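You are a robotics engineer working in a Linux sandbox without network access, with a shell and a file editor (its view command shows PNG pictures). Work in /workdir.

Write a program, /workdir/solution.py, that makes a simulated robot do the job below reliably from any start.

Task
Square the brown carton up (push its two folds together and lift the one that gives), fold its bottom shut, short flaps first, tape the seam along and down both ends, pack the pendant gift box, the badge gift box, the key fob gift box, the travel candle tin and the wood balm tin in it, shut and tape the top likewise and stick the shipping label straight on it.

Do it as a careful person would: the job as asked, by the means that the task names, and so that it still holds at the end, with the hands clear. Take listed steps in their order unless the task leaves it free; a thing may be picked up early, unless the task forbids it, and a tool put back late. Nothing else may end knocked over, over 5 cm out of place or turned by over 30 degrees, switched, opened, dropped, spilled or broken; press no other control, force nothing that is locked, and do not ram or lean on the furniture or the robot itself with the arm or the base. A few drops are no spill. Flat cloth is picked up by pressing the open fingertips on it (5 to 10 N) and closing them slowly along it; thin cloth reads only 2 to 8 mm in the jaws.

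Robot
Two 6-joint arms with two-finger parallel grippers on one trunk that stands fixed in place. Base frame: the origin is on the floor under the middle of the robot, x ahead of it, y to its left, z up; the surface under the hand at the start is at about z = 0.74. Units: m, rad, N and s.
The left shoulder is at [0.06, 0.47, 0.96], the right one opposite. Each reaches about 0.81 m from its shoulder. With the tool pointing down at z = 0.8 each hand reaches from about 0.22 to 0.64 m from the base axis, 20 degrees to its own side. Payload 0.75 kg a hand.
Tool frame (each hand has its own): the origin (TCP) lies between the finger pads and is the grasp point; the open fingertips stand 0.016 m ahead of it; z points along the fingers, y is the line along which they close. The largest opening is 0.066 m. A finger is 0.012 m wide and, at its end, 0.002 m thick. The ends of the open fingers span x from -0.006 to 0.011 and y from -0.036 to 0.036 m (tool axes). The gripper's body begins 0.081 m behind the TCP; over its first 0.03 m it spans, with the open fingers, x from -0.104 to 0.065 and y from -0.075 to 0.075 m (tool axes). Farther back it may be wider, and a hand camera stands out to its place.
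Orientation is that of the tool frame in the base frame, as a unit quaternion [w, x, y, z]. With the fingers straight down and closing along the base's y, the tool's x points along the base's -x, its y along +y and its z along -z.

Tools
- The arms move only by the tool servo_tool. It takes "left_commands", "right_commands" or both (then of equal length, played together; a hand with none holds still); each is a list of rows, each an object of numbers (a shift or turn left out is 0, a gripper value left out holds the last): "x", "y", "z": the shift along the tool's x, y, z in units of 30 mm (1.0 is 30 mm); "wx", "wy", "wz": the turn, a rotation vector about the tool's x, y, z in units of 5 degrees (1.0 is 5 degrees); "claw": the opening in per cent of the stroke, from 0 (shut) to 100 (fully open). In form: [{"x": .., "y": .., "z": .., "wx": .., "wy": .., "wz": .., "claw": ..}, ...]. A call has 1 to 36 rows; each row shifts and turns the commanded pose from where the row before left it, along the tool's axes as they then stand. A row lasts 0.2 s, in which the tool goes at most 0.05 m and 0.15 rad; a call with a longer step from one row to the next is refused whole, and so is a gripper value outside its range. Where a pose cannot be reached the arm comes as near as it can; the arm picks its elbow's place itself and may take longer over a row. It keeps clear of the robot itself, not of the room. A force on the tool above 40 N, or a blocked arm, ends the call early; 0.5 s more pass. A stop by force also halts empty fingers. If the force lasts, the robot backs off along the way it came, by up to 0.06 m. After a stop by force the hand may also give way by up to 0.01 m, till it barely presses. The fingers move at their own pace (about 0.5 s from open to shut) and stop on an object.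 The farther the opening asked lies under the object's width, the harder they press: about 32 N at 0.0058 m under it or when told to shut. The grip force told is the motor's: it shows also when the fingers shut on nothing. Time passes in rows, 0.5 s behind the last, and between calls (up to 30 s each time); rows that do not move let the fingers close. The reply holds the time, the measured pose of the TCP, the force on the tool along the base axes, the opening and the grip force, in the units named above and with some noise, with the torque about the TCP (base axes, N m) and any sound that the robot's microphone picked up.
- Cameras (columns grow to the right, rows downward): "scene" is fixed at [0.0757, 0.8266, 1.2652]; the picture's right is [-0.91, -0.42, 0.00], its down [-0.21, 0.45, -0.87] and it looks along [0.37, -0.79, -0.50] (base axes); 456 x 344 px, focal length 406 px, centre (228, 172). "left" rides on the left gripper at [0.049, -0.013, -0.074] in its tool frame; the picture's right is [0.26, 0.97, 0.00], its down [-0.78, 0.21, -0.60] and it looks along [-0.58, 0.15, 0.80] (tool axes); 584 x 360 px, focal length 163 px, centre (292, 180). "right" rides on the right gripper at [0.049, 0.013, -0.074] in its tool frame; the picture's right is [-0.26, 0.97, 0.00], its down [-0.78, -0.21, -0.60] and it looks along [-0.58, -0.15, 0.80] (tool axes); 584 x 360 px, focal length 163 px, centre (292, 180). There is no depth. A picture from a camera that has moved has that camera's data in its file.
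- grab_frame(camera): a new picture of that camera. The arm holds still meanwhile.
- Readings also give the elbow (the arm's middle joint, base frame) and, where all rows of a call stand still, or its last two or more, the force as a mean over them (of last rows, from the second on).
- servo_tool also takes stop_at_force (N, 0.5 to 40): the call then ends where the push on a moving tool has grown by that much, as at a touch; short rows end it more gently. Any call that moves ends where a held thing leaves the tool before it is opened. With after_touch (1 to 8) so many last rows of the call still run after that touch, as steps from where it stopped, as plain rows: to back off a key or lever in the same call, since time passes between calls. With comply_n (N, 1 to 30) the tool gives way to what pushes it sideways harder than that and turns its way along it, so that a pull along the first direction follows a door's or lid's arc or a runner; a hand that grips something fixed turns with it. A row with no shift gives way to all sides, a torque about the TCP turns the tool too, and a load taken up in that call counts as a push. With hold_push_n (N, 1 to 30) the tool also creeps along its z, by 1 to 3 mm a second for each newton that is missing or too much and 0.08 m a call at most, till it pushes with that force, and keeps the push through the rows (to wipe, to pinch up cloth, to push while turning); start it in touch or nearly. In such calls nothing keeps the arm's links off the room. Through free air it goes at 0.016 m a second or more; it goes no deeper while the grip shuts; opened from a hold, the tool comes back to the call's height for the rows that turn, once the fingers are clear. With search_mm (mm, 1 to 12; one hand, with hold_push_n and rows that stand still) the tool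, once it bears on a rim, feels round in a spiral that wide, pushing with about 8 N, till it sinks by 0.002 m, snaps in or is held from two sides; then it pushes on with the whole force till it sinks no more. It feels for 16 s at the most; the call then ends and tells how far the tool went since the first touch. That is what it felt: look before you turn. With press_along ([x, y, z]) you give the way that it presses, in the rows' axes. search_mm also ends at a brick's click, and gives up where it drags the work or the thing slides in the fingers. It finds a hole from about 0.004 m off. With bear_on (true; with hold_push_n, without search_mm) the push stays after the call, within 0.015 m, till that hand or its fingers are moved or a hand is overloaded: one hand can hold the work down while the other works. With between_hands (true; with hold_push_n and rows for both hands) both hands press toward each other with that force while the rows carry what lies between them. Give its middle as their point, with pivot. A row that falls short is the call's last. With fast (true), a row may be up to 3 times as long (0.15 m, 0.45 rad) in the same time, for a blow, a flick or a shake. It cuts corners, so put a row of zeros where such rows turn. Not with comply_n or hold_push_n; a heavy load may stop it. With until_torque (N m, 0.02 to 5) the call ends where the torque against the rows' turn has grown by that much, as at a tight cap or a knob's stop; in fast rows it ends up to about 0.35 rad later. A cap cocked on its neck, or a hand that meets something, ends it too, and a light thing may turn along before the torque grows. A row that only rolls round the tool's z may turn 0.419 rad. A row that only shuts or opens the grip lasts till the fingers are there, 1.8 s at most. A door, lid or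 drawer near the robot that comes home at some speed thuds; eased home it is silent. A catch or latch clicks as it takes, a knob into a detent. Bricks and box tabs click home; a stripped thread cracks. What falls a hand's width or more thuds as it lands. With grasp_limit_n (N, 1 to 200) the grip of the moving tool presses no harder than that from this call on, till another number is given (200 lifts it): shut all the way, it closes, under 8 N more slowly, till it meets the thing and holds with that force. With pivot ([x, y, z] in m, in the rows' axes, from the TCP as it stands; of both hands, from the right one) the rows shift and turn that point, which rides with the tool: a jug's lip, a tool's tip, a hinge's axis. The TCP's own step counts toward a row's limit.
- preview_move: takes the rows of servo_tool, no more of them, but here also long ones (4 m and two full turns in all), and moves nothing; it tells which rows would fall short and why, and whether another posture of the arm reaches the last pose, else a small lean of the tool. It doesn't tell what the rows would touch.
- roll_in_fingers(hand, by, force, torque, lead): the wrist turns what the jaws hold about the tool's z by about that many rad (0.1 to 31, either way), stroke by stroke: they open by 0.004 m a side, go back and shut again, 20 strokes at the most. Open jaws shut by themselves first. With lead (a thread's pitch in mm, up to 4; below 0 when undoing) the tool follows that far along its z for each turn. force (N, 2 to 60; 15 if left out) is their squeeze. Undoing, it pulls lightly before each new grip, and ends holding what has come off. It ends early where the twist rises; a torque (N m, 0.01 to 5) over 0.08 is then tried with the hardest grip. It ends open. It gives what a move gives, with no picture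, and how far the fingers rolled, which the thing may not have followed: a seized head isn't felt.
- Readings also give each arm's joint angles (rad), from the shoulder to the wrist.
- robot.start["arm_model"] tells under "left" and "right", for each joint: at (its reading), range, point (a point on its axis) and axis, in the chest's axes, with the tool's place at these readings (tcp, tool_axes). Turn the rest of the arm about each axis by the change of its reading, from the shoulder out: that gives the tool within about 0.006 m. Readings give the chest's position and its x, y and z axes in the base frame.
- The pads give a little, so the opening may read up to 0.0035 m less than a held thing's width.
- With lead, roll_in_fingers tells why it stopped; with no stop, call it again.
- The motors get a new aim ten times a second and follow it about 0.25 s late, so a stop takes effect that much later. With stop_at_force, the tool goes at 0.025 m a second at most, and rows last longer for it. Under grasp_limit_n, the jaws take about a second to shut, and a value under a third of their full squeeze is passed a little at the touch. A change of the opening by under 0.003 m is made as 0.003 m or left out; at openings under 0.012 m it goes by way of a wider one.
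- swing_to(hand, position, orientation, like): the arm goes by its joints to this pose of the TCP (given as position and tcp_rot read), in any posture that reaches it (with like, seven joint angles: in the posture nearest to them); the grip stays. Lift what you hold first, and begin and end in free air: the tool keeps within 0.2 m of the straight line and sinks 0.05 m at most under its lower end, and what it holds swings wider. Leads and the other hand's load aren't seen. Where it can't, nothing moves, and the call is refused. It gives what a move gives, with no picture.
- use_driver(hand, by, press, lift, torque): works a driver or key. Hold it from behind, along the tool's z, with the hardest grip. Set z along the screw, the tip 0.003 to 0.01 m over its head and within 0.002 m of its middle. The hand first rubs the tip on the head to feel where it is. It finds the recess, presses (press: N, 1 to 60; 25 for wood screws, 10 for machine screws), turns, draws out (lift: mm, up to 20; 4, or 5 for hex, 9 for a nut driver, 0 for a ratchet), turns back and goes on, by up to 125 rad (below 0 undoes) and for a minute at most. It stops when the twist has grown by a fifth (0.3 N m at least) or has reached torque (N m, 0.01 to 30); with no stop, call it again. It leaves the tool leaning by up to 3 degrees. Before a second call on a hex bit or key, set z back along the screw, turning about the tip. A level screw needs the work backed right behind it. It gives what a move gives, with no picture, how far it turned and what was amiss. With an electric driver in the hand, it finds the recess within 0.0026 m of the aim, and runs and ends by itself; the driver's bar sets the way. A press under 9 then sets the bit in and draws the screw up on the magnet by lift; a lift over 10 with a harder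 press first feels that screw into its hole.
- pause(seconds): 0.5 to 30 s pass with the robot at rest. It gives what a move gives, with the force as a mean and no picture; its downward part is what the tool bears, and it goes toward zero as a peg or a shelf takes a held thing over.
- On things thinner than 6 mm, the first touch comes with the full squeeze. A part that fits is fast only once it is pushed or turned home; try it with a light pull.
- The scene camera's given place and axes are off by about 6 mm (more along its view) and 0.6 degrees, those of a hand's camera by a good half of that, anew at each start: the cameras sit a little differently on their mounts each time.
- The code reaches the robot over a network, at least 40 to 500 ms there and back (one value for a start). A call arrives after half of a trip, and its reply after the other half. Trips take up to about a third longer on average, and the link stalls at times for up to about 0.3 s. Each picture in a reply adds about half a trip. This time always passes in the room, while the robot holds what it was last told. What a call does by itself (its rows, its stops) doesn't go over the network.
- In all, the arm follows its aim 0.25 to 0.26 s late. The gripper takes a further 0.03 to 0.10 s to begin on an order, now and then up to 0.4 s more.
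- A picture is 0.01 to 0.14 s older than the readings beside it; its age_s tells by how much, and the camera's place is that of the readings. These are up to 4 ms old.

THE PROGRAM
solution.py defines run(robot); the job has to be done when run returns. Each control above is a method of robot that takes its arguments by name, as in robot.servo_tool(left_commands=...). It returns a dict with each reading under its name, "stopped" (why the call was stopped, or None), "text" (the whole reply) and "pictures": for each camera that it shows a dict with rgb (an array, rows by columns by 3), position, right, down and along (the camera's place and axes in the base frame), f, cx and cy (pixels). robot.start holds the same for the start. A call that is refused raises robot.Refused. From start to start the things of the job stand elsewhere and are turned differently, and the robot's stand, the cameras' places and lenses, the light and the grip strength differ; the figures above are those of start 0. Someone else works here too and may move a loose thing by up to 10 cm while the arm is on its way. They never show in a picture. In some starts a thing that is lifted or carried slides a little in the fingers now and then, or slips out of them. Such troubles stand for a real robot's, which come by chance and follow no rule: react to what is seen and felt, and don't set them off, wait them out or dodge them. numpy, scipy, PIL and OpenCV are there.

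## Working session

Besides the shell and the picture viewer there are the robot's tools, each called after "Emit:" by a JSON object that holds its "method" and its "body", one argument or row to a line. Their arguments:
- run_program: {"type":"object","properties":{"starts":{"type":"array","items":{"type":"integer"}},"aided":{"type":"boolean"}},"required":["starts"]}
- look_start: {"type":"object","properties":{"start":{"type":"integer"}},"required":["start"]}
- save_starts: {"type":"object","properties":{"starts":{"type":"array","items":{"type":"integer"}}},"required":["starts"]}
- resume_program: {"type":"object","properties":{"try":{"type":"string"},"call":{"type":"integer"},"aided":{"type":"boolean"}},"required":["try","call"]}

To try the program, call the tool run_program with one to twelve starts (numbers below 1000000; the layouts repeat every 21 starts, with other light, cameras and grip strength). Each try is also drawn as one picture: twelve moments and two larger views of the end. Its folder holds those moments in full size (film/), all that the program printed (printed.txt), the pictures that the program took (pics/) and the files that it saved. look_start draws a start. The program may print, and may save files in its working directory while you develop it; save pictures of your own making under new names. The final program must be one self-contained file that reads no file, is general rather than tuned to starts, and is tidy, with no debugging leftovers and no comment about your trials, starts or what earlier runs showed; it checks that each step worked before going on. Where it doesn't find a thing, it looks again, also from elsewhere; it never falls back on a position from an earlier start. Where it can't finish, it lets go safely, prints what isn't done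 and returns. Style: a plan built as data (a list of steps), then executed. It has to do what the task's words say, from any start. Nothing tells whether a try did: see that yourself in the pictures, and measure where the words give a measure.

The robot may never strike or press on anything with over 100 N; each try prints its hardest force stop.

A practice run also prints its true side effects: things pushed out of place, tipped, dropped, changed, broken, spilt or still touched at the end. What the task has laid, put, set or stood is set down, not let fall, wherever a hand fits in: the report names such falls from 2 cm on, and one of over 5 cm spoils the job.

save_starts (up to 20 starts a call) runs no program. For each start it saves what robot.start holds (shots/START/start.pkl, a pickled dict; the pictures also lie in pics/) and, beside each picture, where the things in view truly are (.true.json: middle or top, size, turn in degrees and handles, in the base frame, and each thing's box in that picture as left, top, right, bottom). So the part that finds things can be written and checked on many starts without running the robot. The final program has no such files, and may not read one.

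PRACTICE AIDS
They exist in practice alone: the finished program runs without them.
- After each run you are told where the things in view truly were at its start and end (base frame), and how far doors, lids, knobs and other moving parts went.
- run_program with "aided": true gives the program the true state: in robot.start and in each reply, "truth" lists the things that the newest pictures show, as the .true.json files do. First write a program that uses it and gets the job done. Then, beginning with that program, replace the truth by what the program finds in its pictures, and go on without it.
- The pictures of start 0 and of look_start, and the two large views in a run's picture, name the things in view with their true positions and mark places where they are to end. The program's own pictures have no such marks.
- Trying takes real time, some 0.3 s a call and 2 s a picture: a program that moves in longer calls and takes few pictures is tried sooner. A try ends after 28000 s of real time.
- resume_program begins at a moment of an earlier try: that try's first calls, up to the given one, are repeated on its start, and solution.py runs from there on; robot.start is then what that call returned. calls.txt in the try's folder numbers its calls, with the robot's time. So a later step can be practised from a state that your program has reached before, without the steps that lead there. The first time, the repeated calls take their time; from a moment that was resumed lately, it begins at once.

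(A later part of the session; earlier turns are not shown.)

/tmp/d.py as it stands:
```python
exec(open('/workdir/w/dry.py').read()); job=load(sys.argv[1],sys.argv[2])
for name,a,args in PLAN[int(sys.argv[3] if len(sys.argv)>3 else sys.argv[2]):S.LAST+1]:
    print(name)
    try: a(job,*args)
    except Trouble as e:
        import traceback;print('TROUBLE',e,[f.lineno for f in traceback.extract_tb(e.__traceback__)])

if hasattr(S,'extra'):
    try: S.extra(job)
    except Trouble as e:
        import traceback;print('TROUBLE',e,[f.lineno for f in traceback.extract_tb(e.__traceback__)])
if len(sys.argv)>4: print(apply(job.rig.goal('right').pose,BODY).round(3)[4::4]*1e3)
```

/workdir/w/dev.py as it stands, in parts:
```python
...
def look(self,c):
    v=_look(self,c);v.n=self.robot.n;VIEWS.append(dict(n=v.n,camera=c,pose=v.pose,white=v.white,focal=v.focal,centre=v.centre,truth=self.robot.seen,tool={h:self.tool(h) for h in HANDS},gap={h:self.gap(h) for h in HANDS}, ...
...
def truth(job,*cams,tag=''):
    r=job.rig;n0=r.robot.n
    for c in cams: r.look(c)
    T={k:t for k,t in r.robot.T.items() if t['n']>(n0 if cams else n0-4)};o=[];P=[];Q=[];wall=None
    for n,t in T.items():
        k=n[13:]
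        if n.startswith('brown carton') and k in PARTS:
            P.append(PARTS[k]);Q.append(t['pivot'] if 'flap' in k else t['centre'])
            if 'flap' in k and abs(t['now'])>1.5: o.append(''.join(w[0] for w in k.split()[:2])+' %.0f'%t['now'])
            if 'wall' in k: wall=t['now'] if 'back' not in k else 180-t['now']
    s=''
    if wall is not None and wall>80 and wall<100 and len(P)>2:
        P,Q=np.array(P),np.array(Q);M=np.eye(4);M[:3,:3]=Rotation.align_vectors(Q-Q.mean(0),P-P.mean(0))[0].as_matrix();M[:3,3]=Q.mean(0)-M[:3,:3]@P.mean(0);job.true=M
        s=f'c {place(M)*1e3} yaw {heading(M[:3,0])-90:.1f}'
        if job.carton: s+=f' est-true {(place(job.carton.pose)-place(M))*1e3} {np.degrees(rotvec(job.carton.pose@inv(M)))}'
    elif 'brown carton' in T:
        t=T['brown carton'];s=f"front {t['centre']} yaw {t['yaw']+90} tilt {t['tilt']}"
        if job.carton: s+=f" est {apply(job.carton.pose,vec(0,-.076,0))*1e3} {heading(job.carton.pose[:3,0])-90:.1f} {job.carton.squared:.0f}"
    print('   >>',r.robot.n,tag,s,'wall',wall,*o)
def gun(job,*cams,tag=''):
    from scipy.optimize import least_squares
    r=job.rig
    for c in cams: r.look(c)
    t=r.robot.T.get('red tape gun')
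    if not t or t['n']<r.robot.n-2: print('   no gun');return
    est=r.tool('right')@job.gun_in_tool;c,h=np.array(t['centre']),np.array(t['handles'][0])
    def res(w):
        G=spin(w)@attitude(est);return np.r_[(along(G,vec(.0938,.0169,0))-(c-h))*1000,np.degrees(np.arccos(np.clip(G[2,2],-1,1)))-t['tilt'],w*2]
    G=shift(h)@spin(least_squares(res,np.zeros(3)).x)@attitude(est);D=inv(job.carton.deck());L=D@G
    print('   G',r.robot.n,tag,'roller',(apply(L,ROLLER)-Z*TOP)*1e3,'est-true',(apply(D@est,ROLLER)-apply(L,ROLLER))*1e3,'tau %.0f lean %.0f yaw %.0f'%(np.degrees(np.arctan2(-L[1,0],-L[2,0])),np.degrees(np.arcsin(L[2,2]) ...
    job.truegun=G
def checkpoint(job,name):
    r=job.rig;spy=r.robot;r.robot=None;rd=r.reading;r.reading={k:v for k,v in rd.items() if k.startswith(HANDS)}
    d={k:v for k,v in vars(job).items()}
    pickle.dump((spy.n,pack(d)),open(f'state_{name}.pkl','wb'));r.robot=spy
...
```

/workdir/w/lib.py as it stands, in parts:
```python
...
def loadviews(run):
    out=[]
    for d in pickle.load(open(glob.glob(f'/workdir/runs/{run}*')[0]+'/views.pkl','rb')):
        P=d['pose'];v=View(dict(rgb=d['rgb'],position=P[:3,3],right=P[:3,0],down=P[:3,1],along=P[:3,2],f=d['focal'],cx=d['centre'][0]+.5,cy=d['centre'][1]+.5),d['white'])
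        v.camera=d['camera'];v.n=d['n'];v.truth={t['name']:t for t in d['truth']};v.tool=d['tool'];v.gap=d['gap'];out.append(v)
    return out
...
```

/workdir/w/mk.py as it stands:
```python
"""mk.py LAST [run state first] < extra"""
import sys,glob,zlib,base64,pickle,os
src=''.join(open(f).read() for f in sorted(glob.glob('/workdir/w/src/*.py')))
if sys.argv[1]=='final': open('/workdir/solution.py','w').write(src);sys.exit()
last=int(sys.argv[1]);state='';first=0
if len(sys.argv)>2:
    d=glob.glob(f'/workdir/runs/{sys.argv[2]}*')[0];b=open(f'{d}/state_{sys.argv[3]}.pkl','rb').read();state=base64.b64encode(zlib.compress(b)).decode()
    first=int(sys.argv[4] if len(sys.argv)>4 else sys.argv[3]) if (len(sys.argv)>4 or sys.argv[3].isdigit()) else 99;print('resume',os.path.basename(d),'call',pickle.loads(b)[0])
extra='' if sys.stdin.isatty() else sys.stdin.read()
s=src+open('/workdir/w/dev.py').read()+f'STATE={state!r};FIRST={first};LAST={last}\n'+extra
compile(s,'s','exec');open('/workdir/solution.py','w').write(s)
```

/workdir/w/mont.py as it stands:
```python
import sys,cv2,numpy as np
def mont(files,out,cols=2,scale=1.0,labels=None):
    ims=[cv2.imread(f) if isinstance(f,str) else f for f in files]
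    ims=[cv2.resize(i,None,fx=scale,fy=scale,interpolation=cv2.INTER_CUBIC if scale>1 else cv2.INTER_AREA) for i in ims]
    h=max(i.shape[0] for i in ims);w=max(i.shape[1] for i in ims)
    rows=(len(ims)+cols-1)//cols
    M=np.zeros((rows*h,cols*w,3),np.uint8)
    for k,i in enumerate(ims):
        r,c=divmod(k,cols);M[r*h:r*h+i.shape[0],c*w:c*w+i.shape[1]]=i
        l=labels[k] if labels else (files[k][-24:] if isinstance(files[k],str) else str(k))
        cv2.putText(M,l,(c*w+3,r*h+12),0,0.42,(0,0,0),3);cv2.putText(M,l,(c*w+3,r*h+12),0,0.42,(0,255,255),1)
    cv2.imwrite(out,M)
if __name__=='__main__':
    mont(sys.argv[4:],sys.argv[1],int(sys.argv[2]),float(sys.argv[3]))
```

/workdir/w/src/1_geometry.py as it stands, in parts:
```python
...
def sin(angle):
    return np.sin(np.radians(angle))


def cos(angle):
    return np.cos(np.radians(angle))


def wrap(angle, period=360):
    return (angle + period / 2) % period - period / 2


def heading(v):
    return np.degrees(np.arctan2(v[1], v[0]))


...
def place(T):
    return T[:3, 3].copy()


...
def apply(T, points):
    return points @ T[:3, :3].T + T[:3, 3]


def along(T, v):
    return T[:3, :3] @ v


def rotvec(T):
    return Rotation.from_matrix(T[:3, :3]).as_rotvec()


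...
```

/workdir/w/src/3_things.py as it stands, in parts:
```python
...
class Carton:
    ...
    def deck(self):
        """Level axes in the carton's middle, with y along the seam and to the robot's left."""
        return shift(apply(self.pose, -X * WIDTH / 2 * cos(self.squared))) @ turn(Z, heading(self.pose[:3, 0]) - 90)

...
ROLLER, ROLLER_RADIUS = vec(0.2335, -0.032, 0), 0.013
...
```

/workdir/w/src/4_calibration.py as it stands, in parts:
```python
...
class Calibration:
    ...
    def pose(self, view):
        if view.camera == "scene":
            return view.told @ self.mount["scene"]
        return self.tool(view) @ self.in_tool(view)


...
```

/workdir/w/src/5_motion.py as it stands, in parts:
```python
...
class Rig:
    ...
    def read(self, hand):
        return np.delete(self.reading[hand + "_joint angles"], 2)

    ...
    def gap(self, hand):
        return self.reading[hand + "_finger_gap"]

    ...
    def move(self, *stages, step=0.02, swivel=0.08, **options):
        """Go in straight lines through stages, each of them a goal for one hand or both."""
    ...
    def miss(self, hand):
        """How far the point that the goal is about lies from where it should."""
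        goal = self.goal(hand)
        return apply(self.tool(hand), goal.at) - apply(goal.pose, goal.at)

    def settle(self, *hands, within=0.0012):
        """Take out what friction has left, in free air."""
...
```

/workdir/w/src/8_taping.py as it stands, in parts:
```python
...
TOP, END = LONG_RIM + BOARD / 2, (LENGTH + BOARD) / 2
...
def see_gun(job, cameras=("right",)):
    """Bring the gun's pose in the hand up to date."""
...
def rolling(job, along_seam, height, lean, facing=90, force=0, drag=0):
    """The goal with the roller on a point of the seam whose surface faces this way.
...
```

```bash
cd /workdir; ls runs | tr '\n' ' '; cp start0/pics/000_scene.png /tmp/x.png; ls w/c*.py; wc -l w/bot.py; grep -n "def " w/bot.py | cut -c1-150
```

```text
003_start4 004_start4 005_start4 006_start14 007_start14 008_start16 009_start16 010_start16 011_start16 012_start16 013_start16 014_start16 015_start16 016_start16 017_start16 018_start16 019_start14 020_start14 021_start14 022_start14 023_start14 024_start14 025_start14 026_start14 027_start14 028_start14 029_start14 030_start14 031_start14 032_start14 033_start14 034_start14 035_start14 036_start14 037_start14 038_start14 039_start14 040_start14 041_start14 042_start14 043_start14 044_start14 045_start14 046_start14 047_start14 048_start14 048_start16 048_start5 048_start7 049_start14 049_start2 049_start3 050_start14 050_start3 051_start14 052_start14 053_start14 054_start14 055_start14 056_start14 057_start14 058_start14 059_start14 060_start14 061_start14 062_start14 063_start14 064_start14 065_start14 066_start14 067_start14 w/c1.py
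w/c2.py
w/c3.py
w/c4.py
w/c5.py
w/c6.py
w/c7.py
w/c8.py
w/c9.py
375 w/bot.py
3:    def __init__(s,r): s.r=r;s.Refused=r.Refused;s.n=0
4:    def __getattr__(s,k):
5:        def f(**a):
12:    def __init__(s,robot):
15:    def pose(s,h): return A(s.last[h+'_position']),q2R(s.last[h+'_tcp_rot'])
16:    def q(s,h): return j6(s.last[h+'_joint angles'])
17:    def F(s,h): return A(s.last[h+'_wrist_force'])
18:    def gap(s,h): return s.last[h+'_finger_gap']
19:    def play(s,paths,claw={},quiet=False,**k):
43:    def go(s,left=None,right=None,step=0.03,ang=0.12,claw={},**k):
53:    def mv(s,h,p,R=None,claw=None,**k): return s.go(**{h:(p,R)},claw={} if claw is None else {h:claw},**k)
54:    def grip(s,h,c,**k): return s.play({h:[s.cmd[h]]},{h:c},**k)
55:    def swing(s,h,p,R,br=None):
62:    def pic(s,c):
64:    def tell(s,*keys):
69:def tip(p,R,y=0.0,x=0.0): return (A(p)-R@A(x,y,TIP),R)
70:def show(b,cams=('scene',),keys=('wall','flap')):
82:def wall(b):
87:def fix(b,n=2,tol=.0012,**G):
94:def by(b,quiet=False,step=.005,**D):
98:def lean(h,g,f,q0,at=TIP):
102:def touch(b,h,d,force=3.0):
105:def flat_pose(b):
109:def camat(h,pos,z,x):
111:def tipat(b,h): p,R=b.pose(h);return p+R[:,2]*TIP
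112:def plant(b,h,p,R,top=.752,low=.715,step=.006,lag=.011):
120:def pt(b,h,y=0.,x=0.): p,R=b.pose(h);return p+R@A(x,y,TIP)
122:def gunR(u,w): u=unit(u);w=unit(w-u*(w@u));return np.column_stack([u,np.cross(w,u),w])
124:def guntool(roller,G,ug=.035,wg=-.008):
127:def extra(b,*skip):
131:def gun(b,c='right'):
134:def gunpose(t,hint):
138:    def res(w):
143:def lookat(h,cam,target,x):
146:def gunG(d,t):
150:    def __init__(s,b,hint):
152:    def update(s,c='right',keep=False):
160:    def at(s,r,G): R=G@s.Gt.T;return (A(r)-R@s.rt,R)
161:def pickgun(b,ug=.045):
173:def opening(b,C=A(.425,.105,0),Q=np.eye(3),top=66):
187:    def to(S,up=.014):
200:def probe(b,h,*G):
208:def cpose(b,cams=('scene',),say=True):
224:def ends(c,M,ov,phi=0,tilt=0,up=0.,cam=None):
230:def path(b,L,**k): return b.go(left=[g['left'] for g in L],right=[g['right'] for g in L],**k)
231:def st(b): print('  ',b.n,*[f"{h[0]} err {np.round((b.pose(h)[0]-b.cmd[h][0])*1000)} {np.round(deg(rv(b.pose(h)[1]@b.cmd[h][1].T)))} F {b.F(h)}" f
233:def ends(c,M,ov,tilt=0,w=0.,up=0.,cam=-Z):
238:def shorts(c,M,a,r,t,off=.004):
244:def longs(c,M,a,r,t=42,dy=.02,off=.006):
251:def crease(c,M,d,z,t=8):
258:def jpath(h,q0,g,br=0,n=None):
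263:def jmove(b,claw={},**G):
267:def upside(yaw): return Rz(yaw)@Ry(90)@M0
268:def aim(z,near=DOWN):
272:def tilted(az,t,near=DOWN): return aim(-(Rz(az)@X*np.sin(rad(t))+Z*np.cos(rad(t))),near)
273:def longs(c,yaw,a,r,off=.006,dl=0):
280:def pickgun(b,H=A(.357,-.308,.769),yaw=5,ug=.045):
293:def jseq(b,h,*Q,**k):
300:def pickgun(b,H=A(.357,-.308,.769),yaw=5,ug=.045):
314:def pickgun(b,H=A(.357,-.308,.769),yaw=5,ug=.045):
329:def foldlongs(b,c,yaw):
331:    def S(a,r,f):
338:def holdpose(c,yaw,s,z,t=20):
340:def cross(b,Q):
349:    def __init__(s,b,h,c,M):
351:    def set(s,c,M):
353:    def pose(s,a,z,t,y=0): return s.h.at(s.o+s.d*a+Z*z+s.n*y,gunG(s.d,t))
354:    def where(s,keep=False,say=True):
361:    def go(s,*K,**k): s.b.go(right=[s.pose(*a) for a in K],quiet=True,**{'step':.01,'ang':.05,**k})
362:    def servo(s,a,z,t,n=3):
370:    def on(s,a,z,t): s.go((a+s.off[0],z+s.off[2],t,s.off[1]));return s.where(True)
371:def sidehold(c,yaw,s,lat,z,az=70,t=42):
374:def brief(S,a,z,t):
```

```bash
cd /workdir; for r in 030 039 040 044 045; do echo == $r; cut -c1-170 runs/${r}_start14/printed.txt | grep -E "roller|heard|PRESS" | head -42; done; cat runs/047_start14/printed.txt | tail -9 | cut -c1-500; tail -22 runs/047_start14/solution.py | cut -c1-220
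```

```text
== 030
== 039
   G 1 roller [ 0.476 -0.18   0.859] u [ 0.03 -0.09 -1.  ] w [-0.85 -0.53  0.02] in hand [188.  32.   6.] gap 0.0218 F [ 1.  -1.  -1.1] [0.01, 0.18, 0.08] 
   roller 7 s -127.0 y 6.1 z -58.8 tau 5 lean 2 yaw 1 hand [188.  32.   6.] F [-1.5 -0.5 -9.4]  
   roller 10 s -126.6 y 2.8 z -59.3 tau 6 lean 2 yaw 1 hand [188.  32.   6.] F [-1.6 -0.8 -9. ]  
   roller 13 s -125.8 y 3.3 z -21.3 tau 6 lean 2 yaw 1 hand [188.  32.   6.] F [-0.8 -1.2 -9.6]  
   roller 16 s -125.1 y 2.1 z -1.2 tau 5 lean 2 yaw 1 hand [188.  32.   6.] F [-0.6 -0.6 -8.7]  
   roller 19 s -117.4 y 1.9 z 14.6 tau 6 lean 2 yaw 0 hand [188.  32.   6.] F [ 0.8 -1.6 -8.6]  
   roller 22 s -92.8 y -5.5 z 15.0 tau 12 lean -2 yaw 1 hand [188.  32.   6.] F [-0.6 -0.1  6.9]  
   roller 25 s -74.3 y -0.3 z 13.4 tau 17 lean -1 yaw 1 hand [188.  32.   6.] F [-3.8  3.7  6.3]  
   roller 28 s -33.8 y 3.2 z 13.3 tau 17 lean -1 yaw 1 hand [188.  32.   6.] F [-3.7  4.1  5. ]  
heard: rip
== 040
   G 1 roller [ 0.421 -0.095  0.932] u [ 0.17 -0.28 -0.94] w [-0.86 -0.51 -0.  ] in hand [186.  21.  -1.] gap 0.0218 F [-0.4 -4.4  4.4] [-0.35, -0.1, 0.11] 
   9 heard: rip
   roller 10 s 12.7 y -0.2 z 11.1 tau 31 lean 0 yaw 1 hand [184.  -1.  -1.] F [-4.   3.9  4.6]  
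   13 heard: rip, rip
   roller 14 s 94.4 y -0.4 z 10.7 tau 34 lean -0 yaw -0 hand [184.  -1.  -1.] F [-6.1  4.   4.8]  
   17 heard: rip
   roller 18 s 183.4 y 1.2 z -20.0 tau 36 lean 2 yaw -1 hand [184.  -1.  -1.] F [-6.9  5.7 -3.5]  
   roller 21 s 192.9 y -2.1 z -41.7 tau 39 lean 1 yaw -1 hand [184.  -1.  -1.] F [ 0.4 -0.  -1.2]  
   roller 24 s 162.8 y -1.1 z -72.7 tau 40 lean 3 yaw -0 hand [184.  -1.  -1.] F [ 8.3 -7.  -6.8]  
   roller 27 s 164.8 y -2.1 z -79.2 tau 39 lean 1 yaw -1 hand [184.  -1.  -1.] F [ 1.8 -0.5 -2.1]  
   30 heard: snap
   roller 31 s 181.8 y 8.4 z -83.4 tau 32 lean 2 yaw -2 hand [184.  -1.  -1.] F [10.6 -7.  -4. ]  
   roller 33 s 187.6 y 9.9 z -74.2 tau 26 lean 1 yaw -2 hand [184.  -1.  -1.] F [10.4 -4.2 -2.7]  
   roller 35 s 195.5 y 11.9 z -65.3 tau 19 lean 1 yaw -3 hand [184.  -1.  -1.] F [10.4 -4.9 -0.3]  
   roller 37 s 200.6 y 12.1 z -54.5 tau 13 lean -0 yaw -3 hand [184.  -1.  -1.] F [11.5 -3.7  2. ]  
== 044
   G 1 roller [0.356 0.007 0.93 ] u [ 0.34 -0.49 -0.8 ] w [-0.83 -0.56 -0.  ] in hand [183. -10.  -2.] gap 0.0242 F [ 0.3 -7.6  4. ] [-0.62, -0.35, 0.21] 
   roller 5 s 96.1 y 0.9 z 10.8 tau 32 lean -0 yaw -2 hand [182. -14.  -5.] F [ 5.7 -4.1 10.6]  
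   roller 7 s 133.2 y -1.8 z 12.4 tau 15 lean 0 yaw 2 hand [183.  28.   5.] F [ 1.2 -0.4 -8.3]  
   8 serv heard: snap
   roller 9 s -147.9 y 3.8 z 23.0 tau -4 lean 3 yaw 2 hand [191.  34.  10.] F [ 1.6  6.3 -4.3]  
== 045
   G 1 roller [0.356 0.007 0.93 ] u [ 0.34 -0.49 -0.8 ] w [-0.83 -0.56 -0.  ] in hand [183. -10.  -2.] gap 0.0242 F [ 0.3 -7.6  4. ] [-0.62, -0.35, 0.21] 
   roller 5 s 96.1 y 0.9 z 10.8 tau 32 lean -0 yaw -2 hand [182. -13.  -5.] F [ 5.5 -3.9 10.6]  
   roller 7 s 131.2 y -2.9 z 41.4 tau 15 lean 0 yaw 2 hand [185.  28.   6.] F [ 1.2 -0.5 -8. ]  
   8 serv heard: snap
   roller 9 s -149.8 y 8.6 z 52.9 tau -4 lean 3 yaw -2 hand [194.  34.   4.] F [ 1.5  6.2 -4.5]  
   roller 18 s -139.1 y -2.8 z -38.2 tau -25 lean 4 yaw 3 hand [196.  32.   8.] F [-0.1 -0.5 -8.9]  
   roller 20 s -120.4 y -4.2 z -31.8 tau -24 lean 3 yaw 2 hand [196.  33.   5.] F [-4.9 -7.5 -7.2]  
   roller 22 s -121.3 y 2.9 z -35.3 tau -21 lean 2 yaw -2 hand [197.  27.  -2.] F [-7.3 -7.7 -7.5]  
   roller 24 s -121.0 y -5.2 z -21.5 tau -20 lean 3 yaw 4 hand [197.  26.  11.] F [-2.5 -1.2 -9.2]  
   roller 26 s -120.2 y -0.2 z -5.5 tau -20 lean 3 yaw 1 hand [197.  26.   6.] F [-3.5 -0.8 -9.8]  
   roller 28 s -166.7 y -11.4 z 2.3 tau -23 lean -0 yaw 3 hand [198.  28.  14.] F [ 3.5  5.7 -3.6]  
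   roller 37 s -139.1 y -0.1 z -40.9 tau -49 lean 4 yaw -0 hand [203.  25.  14.] F [-0.5  0.1 -9.7]  
   roller 39 s -124.6 y -5.9 z -34.9 tau -48 lean 3 yaw 2 hand [202.  27.  16.] F [-6.6 -6.4 -9.6]  
   40 serv heard: rip
   roller 41 s -124.2 y -3.9 z -40.6 tau -45 lean 3 yaw 2 hand [203.  20.  13.] F [-8.3 -7.1 -7.7]  
   roller 43 s -122.5 y -1.0 z -31.0 tau -42 lean 3 yaw 1 hand [205.  13.  16.] F [-3.5 -0.3 -9.8]  
   roller 45 s -123.1 y -1.8 z -16.0 tau -42 lean 3 yaw 1 hand [204.  13.  16.] F [ -3.5  -0.8 -10.4]  
   roller 47 s -170.8 y -2.7 z -9.1 tau -44 lean 2 yaw 0 hand [206.  10.  15.] F [ 4.1  5.3 -2.2]  
   roller 56 s -138.0 y 1.9 z -39.7 tau -69 lean 3 yaw -1 hand [206.   7.  15.] F [ 0.6 -0.3 -9.9]  
   roller 58 s -127.6 y 0.8 z -34.1 tau -68 lean 2 yaw 0 hand [207.   9.  12.] F [ -7.2  -4.6 -10.8]  
   roller 60 s -125.8 y -2.2 z -36.3 tau -67 lean 2 yaw 2 hand [208.   6.  13.] F [-10.4  -3.9  -9.3]  
   61 serv heard: rip
   roller 62 s -124.3 y 0.1 z -17.6 tau -66 lean 2 yaw 1 hand [206.   6.  12.] F [ -7.2  -3.2 -11.6]  
   63 serv heard: rip
   roller 64 s -122.8 y 7.0 z -4.2 tau -66 lean 2 yaw -1 hand [207.   5.   6.] F [ -6.7  -1.8 -10. ]  
   roller 66 s -162.3 y 5.9 z 1.3 tau -67 lean 2 yaw -2 hand [209.   3.   8.] F [ 5.6  4.8 -1.5]  
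   68 serv heard: snap
PRESS -0.098
   roller 46 s -138.8 y -0.8 z -75.4 tau -51 lean 1 yaw 0 hand [203.  25.   1.] F [-3.2 -6.3 -9.4]  
[-126 5 -85 t-47 F-8] [-126 0 -86 t-45 F-7] [-125 3 -77 t-45 F-5] [-126 1 -71 t-44 F-5] [-125 5 -64 t-44 F-5] [-125 0 -58 t-44 F-5] [-125 1 -52 t-44 F-3] [-124 3 -46 t-43 F-4] [-125 3 -40 t-43 F-3] [-125 3 -32 t-43 F-3] [-125 6 -26 t-43 F-4]    roller 70 s -167.5 y 3.7 z -10.9 tau -45 lean -0 yaw -0 hand [206.   6.   1.] F [ 4.7  5.  -2.4]  

PRESS -0.084
   roller 78 s -140.5 y -2.8 z -78.0 tau -51 lean 1 yaw 1 hand [206.   7.   6.] F [ -4.1  -5.9 -10.2]  
[-125 4 -99 t-43 F-9] [-124 4 -96 t-41 F-7] [-123 3 -92 t-40 F-6] [-124 3 -85 t-40 F-7] [-124 1 -78 t-40 F-6] [-125 6 -71 t-40 F-6] [-124 7 -64 t-40 F-6] [-124 6 -59 t-39 F-5] [-124 6 -53 t-39 F-4] [-124 6 -46 t-39 F-5]    99 serv heard: rip
[-123 7 -38 t-39 F-4]    roller 102 s -173.1 y 6.1 z -20.1 tau -43 lean -0 yaw -1 hand [206. -25.   2.] F [ 3.8  5.  -2.8]  
   103 serv heard: snap
            s.go((a+s.off[0],z+s.off[2],t,s.off[1]));e=s.where(True,False)-A(a,0,z)
            if abs(e).max()<.004: break
            if i<n-1: s.off-=e*.8
        s.where(True)
    def on(s,a,z,t): s.go((a+s.off[0],z+s.off[2],t,s.off[1]));return s.where(True)
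def sidehold(c,yaw,s,lat,z,az=70,t=42):
    Q=Rz(yaw);zt=-(Rz(az)@X*np.sin(rad(t))+Z*np.cos(rad(t)))
    return tip(c+Q@A(lat,s,.053+z),toolx(zt,-Q@X))
def brief(S,a,z,t):
    n=S.b.r.n;S.go((a+S.off[0],z+S.off[2],t,S.off[1]));e=S.where(True,False);print('[%.0f %.0f %.0f t%.0f F%.0f]'%(*e*1e3,S.tau,S.d@S.b.F('right')),end=' ')
def run(robot):
    b=Bot(robot);h=Held(b,GT)
    c,M=cpose(b,('scene','left'))
    S=Seam(b,h,c,M);t=-52
    by(b,left=[0,0,-.012],quiet=True);st(b)
    S.go((-.2,.03,-30),step=.02,ang=.1);S.go((-.17,-.07,t),step=.02,ang=.1)
    for a in(-.112,-.098,-.084):
        print('\nPRESS',a)
        S.go((-.16,-.09,t));S.servo(-.14,-.075,t)
        for z in np.arange(-.075,.012,.008): brief(S,a,z,t)
        S.on(-.16,0,t)
    S.go((-.17,.07,0),step=.02,ang=.1);S.go((.05,.09,30),step=.02,ang=.1);b.pic('scene')
```

```bash
cd /workdir; python3 - <<'E'
p='w/dev.py';s=open(p).read()
s=s.replace("{(place(job.carton.pose)-place(M))*1e3} {np.degrees(rotvec(job.carton.pose@inv(M)))}'","{place(inv(Carton(M,90).deck())@job.carton.deck())*1e3} {wrap(heading(job.carton.pose[:3,0])-heading(M[:3,0])):.1f} sq {job.carton.squared:.1f}'")
s=s.replace("D=inv(job.carton.deck());L=D@G","D=inv(Carton(job.true,90).deck() if hasattr(job,'true') else job.carton.deck());L=D@G")
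s=s.replace("""print('   G',r.robot.n,tag,'roller',(apply(L,ROLLER)-Z*TOP)*1e3,'est-true',(apply(D@est,ROLLER)-apply(L,ROLLER))*1e3,'tau %.0f lean %.0f yaw %.0f'%(np.degrees(np.arctan2(-L[1,0],-L[2,0])),np.degrees(np.arcsin(L[2,2])),np.degrees(np.arcsin(L[1,2]))),'miss',along(D,r.miss('right'))*1e3,'F',along(D,np.array(r.reading['right_wrist_force'])),'g%.1f'%(r.gap('right')*1e3))""",
"""print('   G',r.robot.n,tag,'at',I(apply(L,ROLLER)-Z*TOP),'e-t',I(apply(D@est,ROLLER)-apply(L,ROLLER)),'t%.0f l%.0f y%.0f'%(np.degrees(np.arctan2(-L[1,0],-L[2,0])),np.degrees(np.arcsin(L[2,2])),np.degrees(np.arcsin(L[1,2]))),'miss',I(along(D,r.miss('right'))),'F',I(along(D,np.array(r.reading['right_wrist_force']))/1e3),'g%.1f'%(r.gap('right')*1e3))""")
s=s.replace("def gun(job,","def I(v): return ','.join('%.0f'%(a*1e3) for a in v)\ndef gun(job,")
open(p,'w').write(s)
E
cat > /tmp/e.py <<'E'
def extra(job):
    rig=job.rig;truth(job,'scene')
    def go(*a,step=.008):
        rig.move(rolling(job,*a),step=step,swivel=.06);gun(job,'right')
    f=7
    go(-END-.008,TOP-.047,-58,0);rig.settle('right');gun(job,'right')
    go(-END,TOP-.047,-58,0,f,step=.004)
    for d in(.035,.023,.011,.002): go(-END,TOP-d,-58,0,f,2)
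    for a,t in((30,-45),(60,-20),(90,5)): go(-END+.001,TOP-.001,t,a,f,2)
    truth(job,'scene')
    for s in(-.09,-.06,-.03,0): go(s,TOP,10,90,f+1,2.5)
    see_gun(job);gun(job);rig.look('left');truth(job,'scene')
    checkpoint(job,'half')
E
python3 w/mk.py 5 067 wall </tmp/e.py; python3 /tmp/d.py 067 wall 99
```

```text
resume 067_start14 call 136
  line [1263, 1261] right 4 rows to [ 633.9 -285.5  941.4] q [-0.0, 0.82, 1.14, 1.32, 1.28, -0.77] far 0.73
  line [1264, 1261] right 2 rows to [ 628.2 -279.9  941.4] q [0.01, 0.8, 1.18, 1.33, 1.26, -0.79] far 0.73
  line [1265, 1261] right 2 rows to [ 628.2 -279.9  953.4] q [0.01, 0.78, 1.17, 1.32, 1.27, -0.76] far 0.72
  line [1265, 1261] right 2 rows to [ 628.2 -279.9  965.4] q [0.01, 0.76, 1.16, 1.31, 1.28, -0.73] far 0.72
  line [1265, 1261] right 2 rows to [ 628.2 -279.9  977.4] q [0.01, 0.75, 1.15, 1.3, 1.28, -0.7] far 0.72
  line [1265, 1261] right 2 rows to [ 628.2 -279.9  986.4] q [0.01, 0.74, 1.14, 1.3, 1.29, -0.68] far 0.72
  line [1266, 1261] right 7 rows to [ 612.  -263.8 1031.1] q [0.07, 0.56, 1.21, 1.16, 1.18, -0.71] far 0.72
  line [1266, 1261] right 11 rows to [ 566.4 -218.5 1090.5] q [0.25, 0.28, 1.37, 0.82, 0.91, -0.69] far 0.69
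  line [1268, 1261] hands 0.063
  line [1268, 1261] hands 0.047
  line [1268, 1261] hands 0.045
```

Emit:
{"method": "resume_program", "body": {
  "try": "067_start14",
  "call": 136,
  "aided": true
}}

```text
start 14: the program ran to its end; ended at 313 s after 34 calls; force stops 0; side effects: order carton back bottom is still touched; order carton front bottom is still touched; order gun is still touched; picture: runs/068_start14/film.png
truly, at the start (base frame, m): brown carton middle [0.425, 0.105, 0.742], turned -90.0 degrees; pendant gift box middle [0.31, 0.295, 0.753], turned -86.0 degrees; brown carton inside top [0.38, 0.105, 0.818], turned -90.0 degrees; badge gift box middle [0.315, 0.39, 0.756], turned -96.0 degrees; key fob gift box middle [0.395, 0.3, 0.751], turned -93.0 degrees; travel candle tin middle [0.405, 0.4, 0.759], turned -90.0 degrees; wood balm tin middle [0.435, -0.39, 0.752], turned -90.0 degrees; shipping label middle [0.54, 0.34, 0.815], turned -90.0 degrees; brown carton back bottom flap middle [0.336, -0.045, 0.751], turned to 0.0 degrees (shut 90.0, open 0.0); brown carton right bottom flap middle [0.34, -0.08, 0.744], turned to -0.0 degrees (shut 90.0, open 0.0); brown carton front bottom flap middle [0.336, 0.105, 0.742], turned to 0.0 degrees (shut 90.0, open 0.0); brown carton back wall middle [0.425, -0.045, 0.751], turned to 178.0 degrees (shut 90.0, open 0.0); brown carton left bottom flap middle [0.34, 0.14, 0.748], turned to 0.0 degrees (shut 90.0, open 0.0); brown carton left wall middle [0.425, 0.14, 0.748], turned to 2.0 degrees (shut 90.0, open 0.0); brown carton back top flap middle [0.514, -0.045, 0.751], turned to 0.0 degrees (shut 90.0, open 0.0); label feeder middle [0.566, 0.34, 0.777], turned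 -90.0 degrees
truly, at the end (base frame, m): brown carton middle [0.357, -0.13, 0.866], turned -45.0 degrees; pendant gift box middle [0.31, 0.295, 0.753], turned -86.0 degrees; brown carton inside top [0.411, -0.075, 0.911], turned -45.0 degrees; badge gift box middle [0.315, 0.39, 0.756], turned -96.0 degrees; key fob gift box middle [0.395, 0.3, 0.751], turned -93.0 degrees; travel candle tin middle [0.405, 0.4, 0.759], turned -90.0 degrees; wood balm tin middle [0.435, -0.39, 0.752], turned -90.0 degrees; shipping label middle [0.54, 0.34, 0.815], turned -90.0 degrees; brown carton left bottom flap middle [0.359, -0.026, 0.909], turned to 95.7 degrees (shut 90.0, open 0.0); red tape gun middle [0.433, -0.097, 1.081], turned -56.0 degrees; brown carton left wall middle [0.334, 0.002, 0.866], turned to 87.4 degrees (shut 90.0, open 0.0); brown carton front bottom flap middle [0.384, -0.102, 0.917], turned to 90.5 degrees (shut 90.0, open 0.0); brown carton back bottom flap middle [0.443, -0.052, 0.917], turned to 90.5 degrees (shut 90.0, open 0.0); brown carton back wall middle [0.469, -0.025, 0.866], turned to 92.6 degrees (shut 90.0, open 0.0); brown carton left top flap middle [0.334, 0.002, 0.781], turned to 0.0 degrees (shut 90.0, open 0.0); brown carton front top flap middle [0.357, -0.129, 0.778], turned to 1.1 degrees (shut 90.0, open 0.0)
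truly, parts that move: brown carton back bottom flap turns from 90 (shut) to 0 (open) degrees: 0 at the start, 0 to 90.5 on the way, 90.5 at the end; brown carton right bottom flap turns from 90 (shut) to 0 (open) degrees: -0 at the start, -0 to 95.4 on the way, 95.4 at the end; brown carton front bottom flap turns from 90 (shut) to 0 (open) degrees: 0 at the start, 0 to 90.5 on the way, 90.5 at the end; brown carton back wall turns from 90 (shut) to 0 (open) degrees: 178 at the start, 92.6 to 178 on the way, 92.6 at the end; brown carton left bottom flap turns from 90 (shut) to 0 (open) degrees: 0 at the start, 0 to 95.7 on the way, 95.7 at the end; brown carton left wall turns from 90 (shut) to 0 (open) degrees: 2 at the start, 2 to 87.4 on the way, 87.4 at the end; brown carton back top flap turns from 90 (shut) to 0 (open) degrees: 0 at the start, 0 to 0 on the way, 0 at the end; brown carton right wall turns from 90 (shut) to 0 (open) degrees: 87.4 at the start, 87.4 to 87.4 on the way, 87.4 at the end
   >> 137  c [412.6 -77.5 866. ] yaw 44.5 est-true [ 2.5  2.2 -0. ] 0.7 sq 87.5 wall 87.4 lb 96 fb 90 bb 90 rb 95
   G 139  at 2,-130,-43 e-t 3,1,-1 t-58 l-1 y-1 miss 1,1,3 F 0,0,-2 g21.8
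   G 142  at 2,-132,-46 e-t 2,2,-1 t-58 l-0 y0 miss 1,-0,-0 F -2,1,-2 g21.8
    # 143 heard: rip
   G 144  at 3,-128,-53 e-t 1,3,5 t-57 l-0 y1 miss -0,-2,-1 F 7,-16,-6 g22.0
   G 146  at 2,-128,-50 e-t 3,9,17 t-53 l-1 y-1 miss 2,3,2 F 1,-7,-8 g23.2
   G 148  at 2,-129,-43 e-t 3,9,20 t-52 l-1 y-1 miss 2,2,-1 F 1,-6,-10 g23.2
    # 149 heard: rip
   G 150  at -2,-129,-32 e-t 7,10,20 t-51 l-1 y-2 miss 2,4,-0 F 2,-5,-10 g23.2
   G 152  at -1,-130,-25 e-t 7,11,23 t-51 l-1 y-2 miss 2,3,0 F 0,-6,-10 g23.2
    # 153 heard: rip
   G 154  at -7,-129,-18 e-t 12,16,18 t-38 l0 y-5 miss 1,6,-6 F 9,-13,-6 g23.3
   G 156  at -12,-131,-12 e-t 15,23,11 t-13 l2 y-8 miss -2,8,-11 F 9,-9,-4 g23.3
   G 158  at -6,-127,-3 e-t 5,19,1 t10 l2 y-1 miss -5,1,-14 F 10,-4,-1 g22.9
   >> 159  c [411.9 -77.6 866.1] yaw 44.1 est-true [ 3.1  1.8 -0.1] 1.1 sq 87.5 wall 87.4 lb 96 fb 90 bb 90
   G 161  at -5,-127,-2 e-t 3,22,-1 t17 l2 y-1 miss -7,-17,-16 F 10,-6,-2 g22.9
    # 162 heard: rip
   G 163  at -17,-114,11 e-t 17,27,-7 t23 l7 y-7 miss -4,-29,-9 F 7,-7,-0 g24.5
   G 165  at -15,-59,15 e-t 19,39,-3 t20 l6 y-6 miss -0,9,-1 F -6,-2,-1 g25.0
   G 167  at -14,-31,15 e-t 18,38,-4 t20 l6 y-6 miss 1,5,-2 F -6,-2,1 g24.6
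      gun [1.1 0.4 0.4] [ 0.8 -0.3 -0.8] +- [0.8 3.2 0.7] 35 0.22
   G 168  at -14,-31,15 e-t 18,35,-5 t20 l6 y-6 miss 1,5,-2 F -6,-2,1 g24.6
   >> 170  c [411.8 -77.4 866.1] yaw 43.9 est-true [ 2.9  1.6 -0.1] 1.2 sq 87.5 wall 87.4 lb 96 fb 90 bb 90
```

```bash
cd /workdir; cat > /tmp/v.py <<'E'
exec(open('/workdir/w/lib.py').read())
V=loadviews(sys.argv[1]);sel=[int(a) for a in sys.argv[4:]]
print([(v.n,v.camera[0]) for v in V]) if not sel else 0
V=[v for v in V if v.n in sel] if sel else V[-2:]
ims=[(v.rgb[...,::-1] if v.camera=='scene' else v.rgb[::-1,::-1,::-1]).copy() for v in V]
mont(ims,'/workdir/w/a.png',int(sys.argv[2]),float(sys.argv[3]),[f'{v.n} {v.camera}' for v in V])
E
python3 /tmp/v.py 068 2 1.5 159 168 169 170
```

```text
(no output)
```

View /workdir/w/a.png

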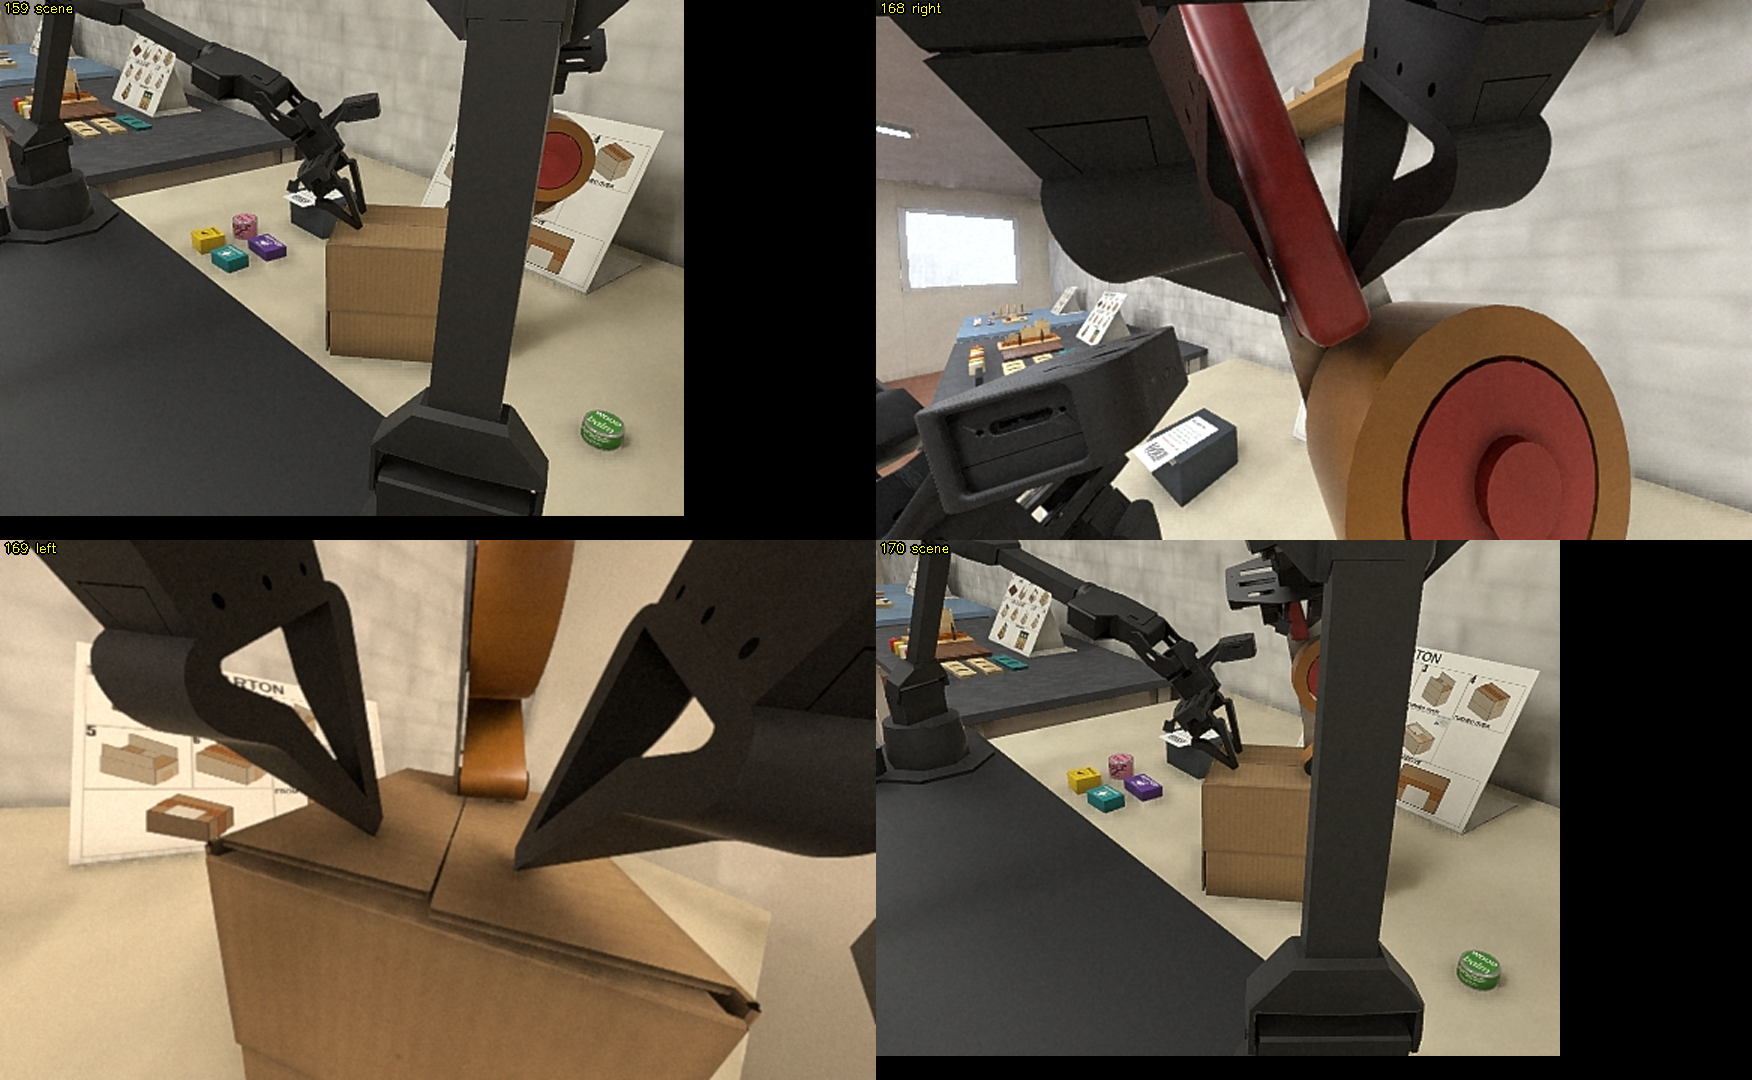

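```bash
cd /workdir; cat > /tmp/e.py <<'E'
def extra(job):
    rig=job.rig;truth(job,'scene')
    def go(*a,step=.008,say=True):
        rig.move(rolling(job,*a),step=step,swivel=.06)
        if say: gun(job,'right')
    for d,t in((.047,-58),(.029,-64),(.011,-70)):
        go(-END-.009,TOP-d,t,0,say=False);rig.settle('right');gun(job,'right')
        for f in range(0,9):
            rig.sounds.clear();go(-END-.002,TOP-d,t,0,f,say=False);print('     f',f,I(along(inv(job.carton.deck()),rig.miss('right'))),I(along(inv(job.carton.deck()),np.array(rig.reading['right_wrist_force']))/1e3))
            if rig.sounds: break
        gun(job,'right')
        go(-END-.009,TOP-d,t,0,say=False)
    rig.move(*[rolling(job,-END-.008*cos(a),TOP+.008*sin(a),-70+a*70/90,a) for a in (0,30,60,90)],swivel=.06);gun(job,'right')
    go(-.102,TOP+.006,0,90,say=False);rig.settle('right');see_gun(job);gun(job);rig.look('left')
    checkpoint(job,'top')
    for f in range(0,9):
        rig.sounds.clear();go(-.102,TOP,0,90,f,say=False);print('     f',f,I(along(inv(job.carton.deck()),rig.miss('right'))),I(along(inv(job.carton.deck()),np.array(rig.reading['right_wrist_force']))/1e3))
        if rig.sounds: break
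    gun(job,'right')
    for s in(-.09,-.07,-.05,-.03,-.01): go(s,TOP,0,90,f+1,1)
    see_gun(job);gun(job);rig.look('left');truth(job,'scene')
    checkpoint(job,'half')
E
python3 w/mk.py 5 067 wall </tmp/e.py; python3 /tmp/d.py 067 wall 99 2>&1 | grep -v "far 0.7.$" | tail
```

```text
resume 067_start14 call 136
     f 0 0,0,0 -7,8,-4
     f 1 0,0,0 -7,8,-4
     f 2 0,0,0 -7,8,-4
     f 3 0,0,0 -7,8,-4
     f 4 0,0,0 -7,8,-4
     f 5 0,0,0 -7,8,-4
     f 6 0,0,0 -7,8,-4
     f 7 0,0,0 -7,8,-4
     f 8 0,0,0 -7,8,-4
  line [1277, 1261] hands 0.059
```

Emit:
{"method": "resume_program", "body": {
  "try": "067_start14",
  "call": 136,
  "aided": true
}}

```text
start 14: the program ran to its end; ended at 334 s after 54 calls; force stops 0; side effects: order carton back bottom is still touched; order carton front bottom is still touched; order gun is still touched; picture: runs/069_start14/film.png
truly, at the start (base frame, m): brown carton middle [0.425, 0.105, 0.742], turned -90.0 degrees; pendant gift box middle [0.31, 0.295, 0.753], turned -86.0 degrees; brown carton inside top [0.38, 0.105, 0.818], turned -90.0 degrees; badge gift box middle [0.315, 0.39, 0.756], turned -96.0 degrees; key fob gift box middle [0.395, 0.3, 0.751], turned -93.0 degrees; travel candle tin middle [0.405, 0.4, 0.759], turned -90.0 degrees; wood balm tin middle [0.435, -0.39, 0.752], turned -90.0 degrees; shipping label middle [0.54, 0.34, 0.815], turned -90.0 degrees; brown carton back bottom flap middle [0.336, -0.045, 0.751], turned to 0.0 degrees (shut 90.0, open 0.0); brown carton right bottom flap middle [0.34, -0.08, 0.744], turned to -0.0 degrees (shut 90.0, open 0.0); brown carton front bottom flap middle [0.336, 0.105, 0.742], turned to 0.0 degrees (shut 90.0, open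 0.0); brown carton back wall middle [0.425, -0.045, 0.751], turned to 178.0 degrees (shut 90.0, open 0.0); brown carton left bottom flap middle [0.34, 0.14, 0.748], turned to 0.0 degrees (shut 90.0, open 0.0); brown carton left wall middle [0.425, 0.14, 0.748], turned to 2.0 degrees (shut 90.0, open 0.0); brown carton back top flap middle [0.514, -0.045, 0.751], turned to 0.0 degrees (shut 90.0, open 0.0); label feeder middle [0.566, 0.34, 0.777], turned -90.0 degrees
truly, at the end (base frame, m): brown carton middle [0.357, -0.13, 0.866], turned -45.0 degrees; pendant gift box middle [0.31, 0.295, 0.753], turned -86.0 degrees; brown carton inside top [0.411, -0.075, 0.911], turned -45.0 degrees; badge gift box middle [0.315, 0.39, 0.756], turned -96.0 degrees; key fob gift box middle [0.395, 0.3, 0.751], turned -93.0 degrees; travel candle tin middle [0.405, 0.4, 0.759], turned -90.0 degrees; wood balm tin middle [0.435, -0.39, 0.752], turned -90.0 degrees; shipping label middle [0.54, 0.34, 0.815], turned -90.0 degrees; brown carton left bottom flap middle [0.359, -0.026, 0.909], turned to 95.7 degrees (shut 90.0, open 0.0); red tape gun middle [0.453, -0.116, 1.071], turned 130.0 degrees; brown carton left wall middle [0.334, 0.001, 0.866], turned to 87.4 degrees (shut 90.0, open 0.0); brown carton front bottom flap middle [0.384, -0.102, 0.917], turned to 90.5 degrees (shut 90.0, open 0.0); brown carton back bottom flap middle [0.443, -0.052, 0.917], turned to 90.5 degrees (shut 90.0, open 0.0); brown carton back wall middle [0.469, -0.025, 0.866], turned to 92.6 degrees (shut 90.0, open 0.0); brown carton left top flap middle [0.334, 0.001, 0.781], turned to 0.0 degrees (shut 90.0, open 0.0); brown carton front top flap middle [0.357, -0.129, 0.778], turned to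 1.2 degrees (shut 90.0, open 0.0)
truly, parts that move: brown carton back bottom flap turns from 90 (shut) to 0 (open) degrees: 0 at the start, 0 to 90.5 on the way, 90.5 at the end; brown carton right bottom flap turns from 90 (shut) to 0 (open) degrees: -0 at the start, -0 to 95.4 on the way, 95.4 at the end; brown carton front bottom flap turns from 90 (shut) to 0 (open) degrees: 0 at the start, 0 to 90.5 on the way, 90.5 at the end; brown carton back wall turns from 90 (shut) to 0 (open) degrees: 178 at the start, 92.6 to 178 on the way, 92.6 at the end; brown carton left bottom flap turns from 90 (shut) to 0 (open) degrees: 0 at the start, 0 to 95.7 on the way, 95.7 at the end; brown carton left wall turns from 90 (shut) to 0 (open) degrees: 2 at the start, 2 to 87.4 on the way, 87.4 at the end; brown carton back top flap turns from 90 (shut) to 0 (open) degrees: 0 at the start, 0 to 0 on the way, 0 at the end; brown carton left top flap turns from 90 (shut) to 0 (open) degrees: 0 at the start, 0 to 0 on the way, 0 at the end
   >> 137  c [412.6 -77.5 866. ] yaw 44.5 est-true [ 2.5  2.2 -0. ] 0.7 sq 87.5 wall 87.4 lb 96 fb 90 bb 90 rb 95
   G 142  at 3,-135,-47 e-t 2,1,1 t-58 l-0 y0 miss 1,-2,0 F -0,1,-8 g21.8
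     f 0 -0,-2,-3 9,-10,-7
     f 1 -0,-2,-4 6,-7,-8
     f 2 -0,-2,-4 7,-11,-6
     f 3 -0,-2,-2 6,-10,-6
    # 147 heard: rip
     f 4 -0,-2,-2 3,-8,-6
   G 148  at 1,-128,-51 e-t 2,2,2 t-57 l-0 y0 miss -0,-2,-2 F 3,-8,-6 g21.8
   G 152  at 2,-133,-30 e-t 1,2,2 t-63 l-0 y0 miss -0,0,1 F -6,6,-3 g21.8
     f 0 -0,-2,-5 8,-10,-7
     f 1 -0,-1,-5 1,-1,-7
     f 2 -1,-1,-4 2,-4,-8
    # 156 heard: rip
     f 3 -1,-2,-3 1,-6,-6
   G 157  at 2,-128,-36 e-t 1,2,4 t-63 l-0 y1 miss -1,-2,-3 F 1,-6,-6 g21.8
   G 160  at 4,-134,-14 e-t 0,1,3 t-68 l-0 y1 miss -0,-1,0 F -8,8,-3 g21.8
     f 0 -0,-2,-5 10,-11,-8
     f 1 1,-2,-4 4,-5,-8
     f 2 1,-2,-3 7,-9,-8
    # 164 heard: rip
     f 3 -0,-2,-3 7,-12,-7
   G 165  at 3,-128,-18 e-t 1,2,4 t-69 l-0 y1 miss -0,-2,-3 F 8,-12,-7 g21.8
   G 168  at 6,-119,20 e-t 0,7,1 t1 l-1 y0 miss 2,-2,-0 F 9,-3,-1 g21.8
      gun [-0.5 -0.6 -1.2] [ 0.5 -0.7 -0.6] +- [0.6 0.8 0.3] 105 0.83
   G 173  at 3,-106,20 e-t 3,5,1 t1 l-1 y-2 miss 0,2,1 F -2,-0,-6 g21.8
     f 0 1,1,3 0,0,-2
    # 176 heard: rip
     f 1 -0,2,1 1,-1,1
   G 177  at 1,-102,13 e-t 3,4,1 t0 l0 y-0 miss -0,2,1 F 1,-1,1 g21.8
   G 179  at 1,-83,13 e-t 3,1,0 t-1 l0 y-0 miss 1,5,0 F 10,-2,-1 g21.8
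   G 181  at -1,-63,13 e-t 5,1,0 t-1 l-0 y-3 miss 0,6,1 F 10,-3,0 g21.8
   G 183  at 1,-45,13 e-t 2,2,-0 t-1 l0 y-0 miss -0,5,0 F 9,-3,0 g21.8
   G 185  at 2,-24,13 e-t 1,1,0 t-1 l0 y2 miss 1,5,1 F 9,-2,0 g21.8
   G 187  at 1,-5,13 e-t 3,2,0 t-1 l0 y-0 miss 2,5,0 F 9,-1,0 g21.8
      gun [ 1.4 -0.2  0.4] [0.1 0.2 0.5] +- [0.6 0.7 0.3] 107 0.85
   G 188  at 1,-5,13 e-t 2,3,-1 t-1 l-0 y-0 miss 2,5,0 F 9,-1,0 g21.8
   >> 190  c [411.9 -77.6 866.1] yaw 44.1 est-true [ 3.1  1.8 -0.1] 1.1 sq 87.5 wall 87.4 lb 96 fb 90 bb 90
```

```bash
cd /workdir; python3 /tmp/v.py 069 2 1.5 174 189
```

```text
(no output)
```

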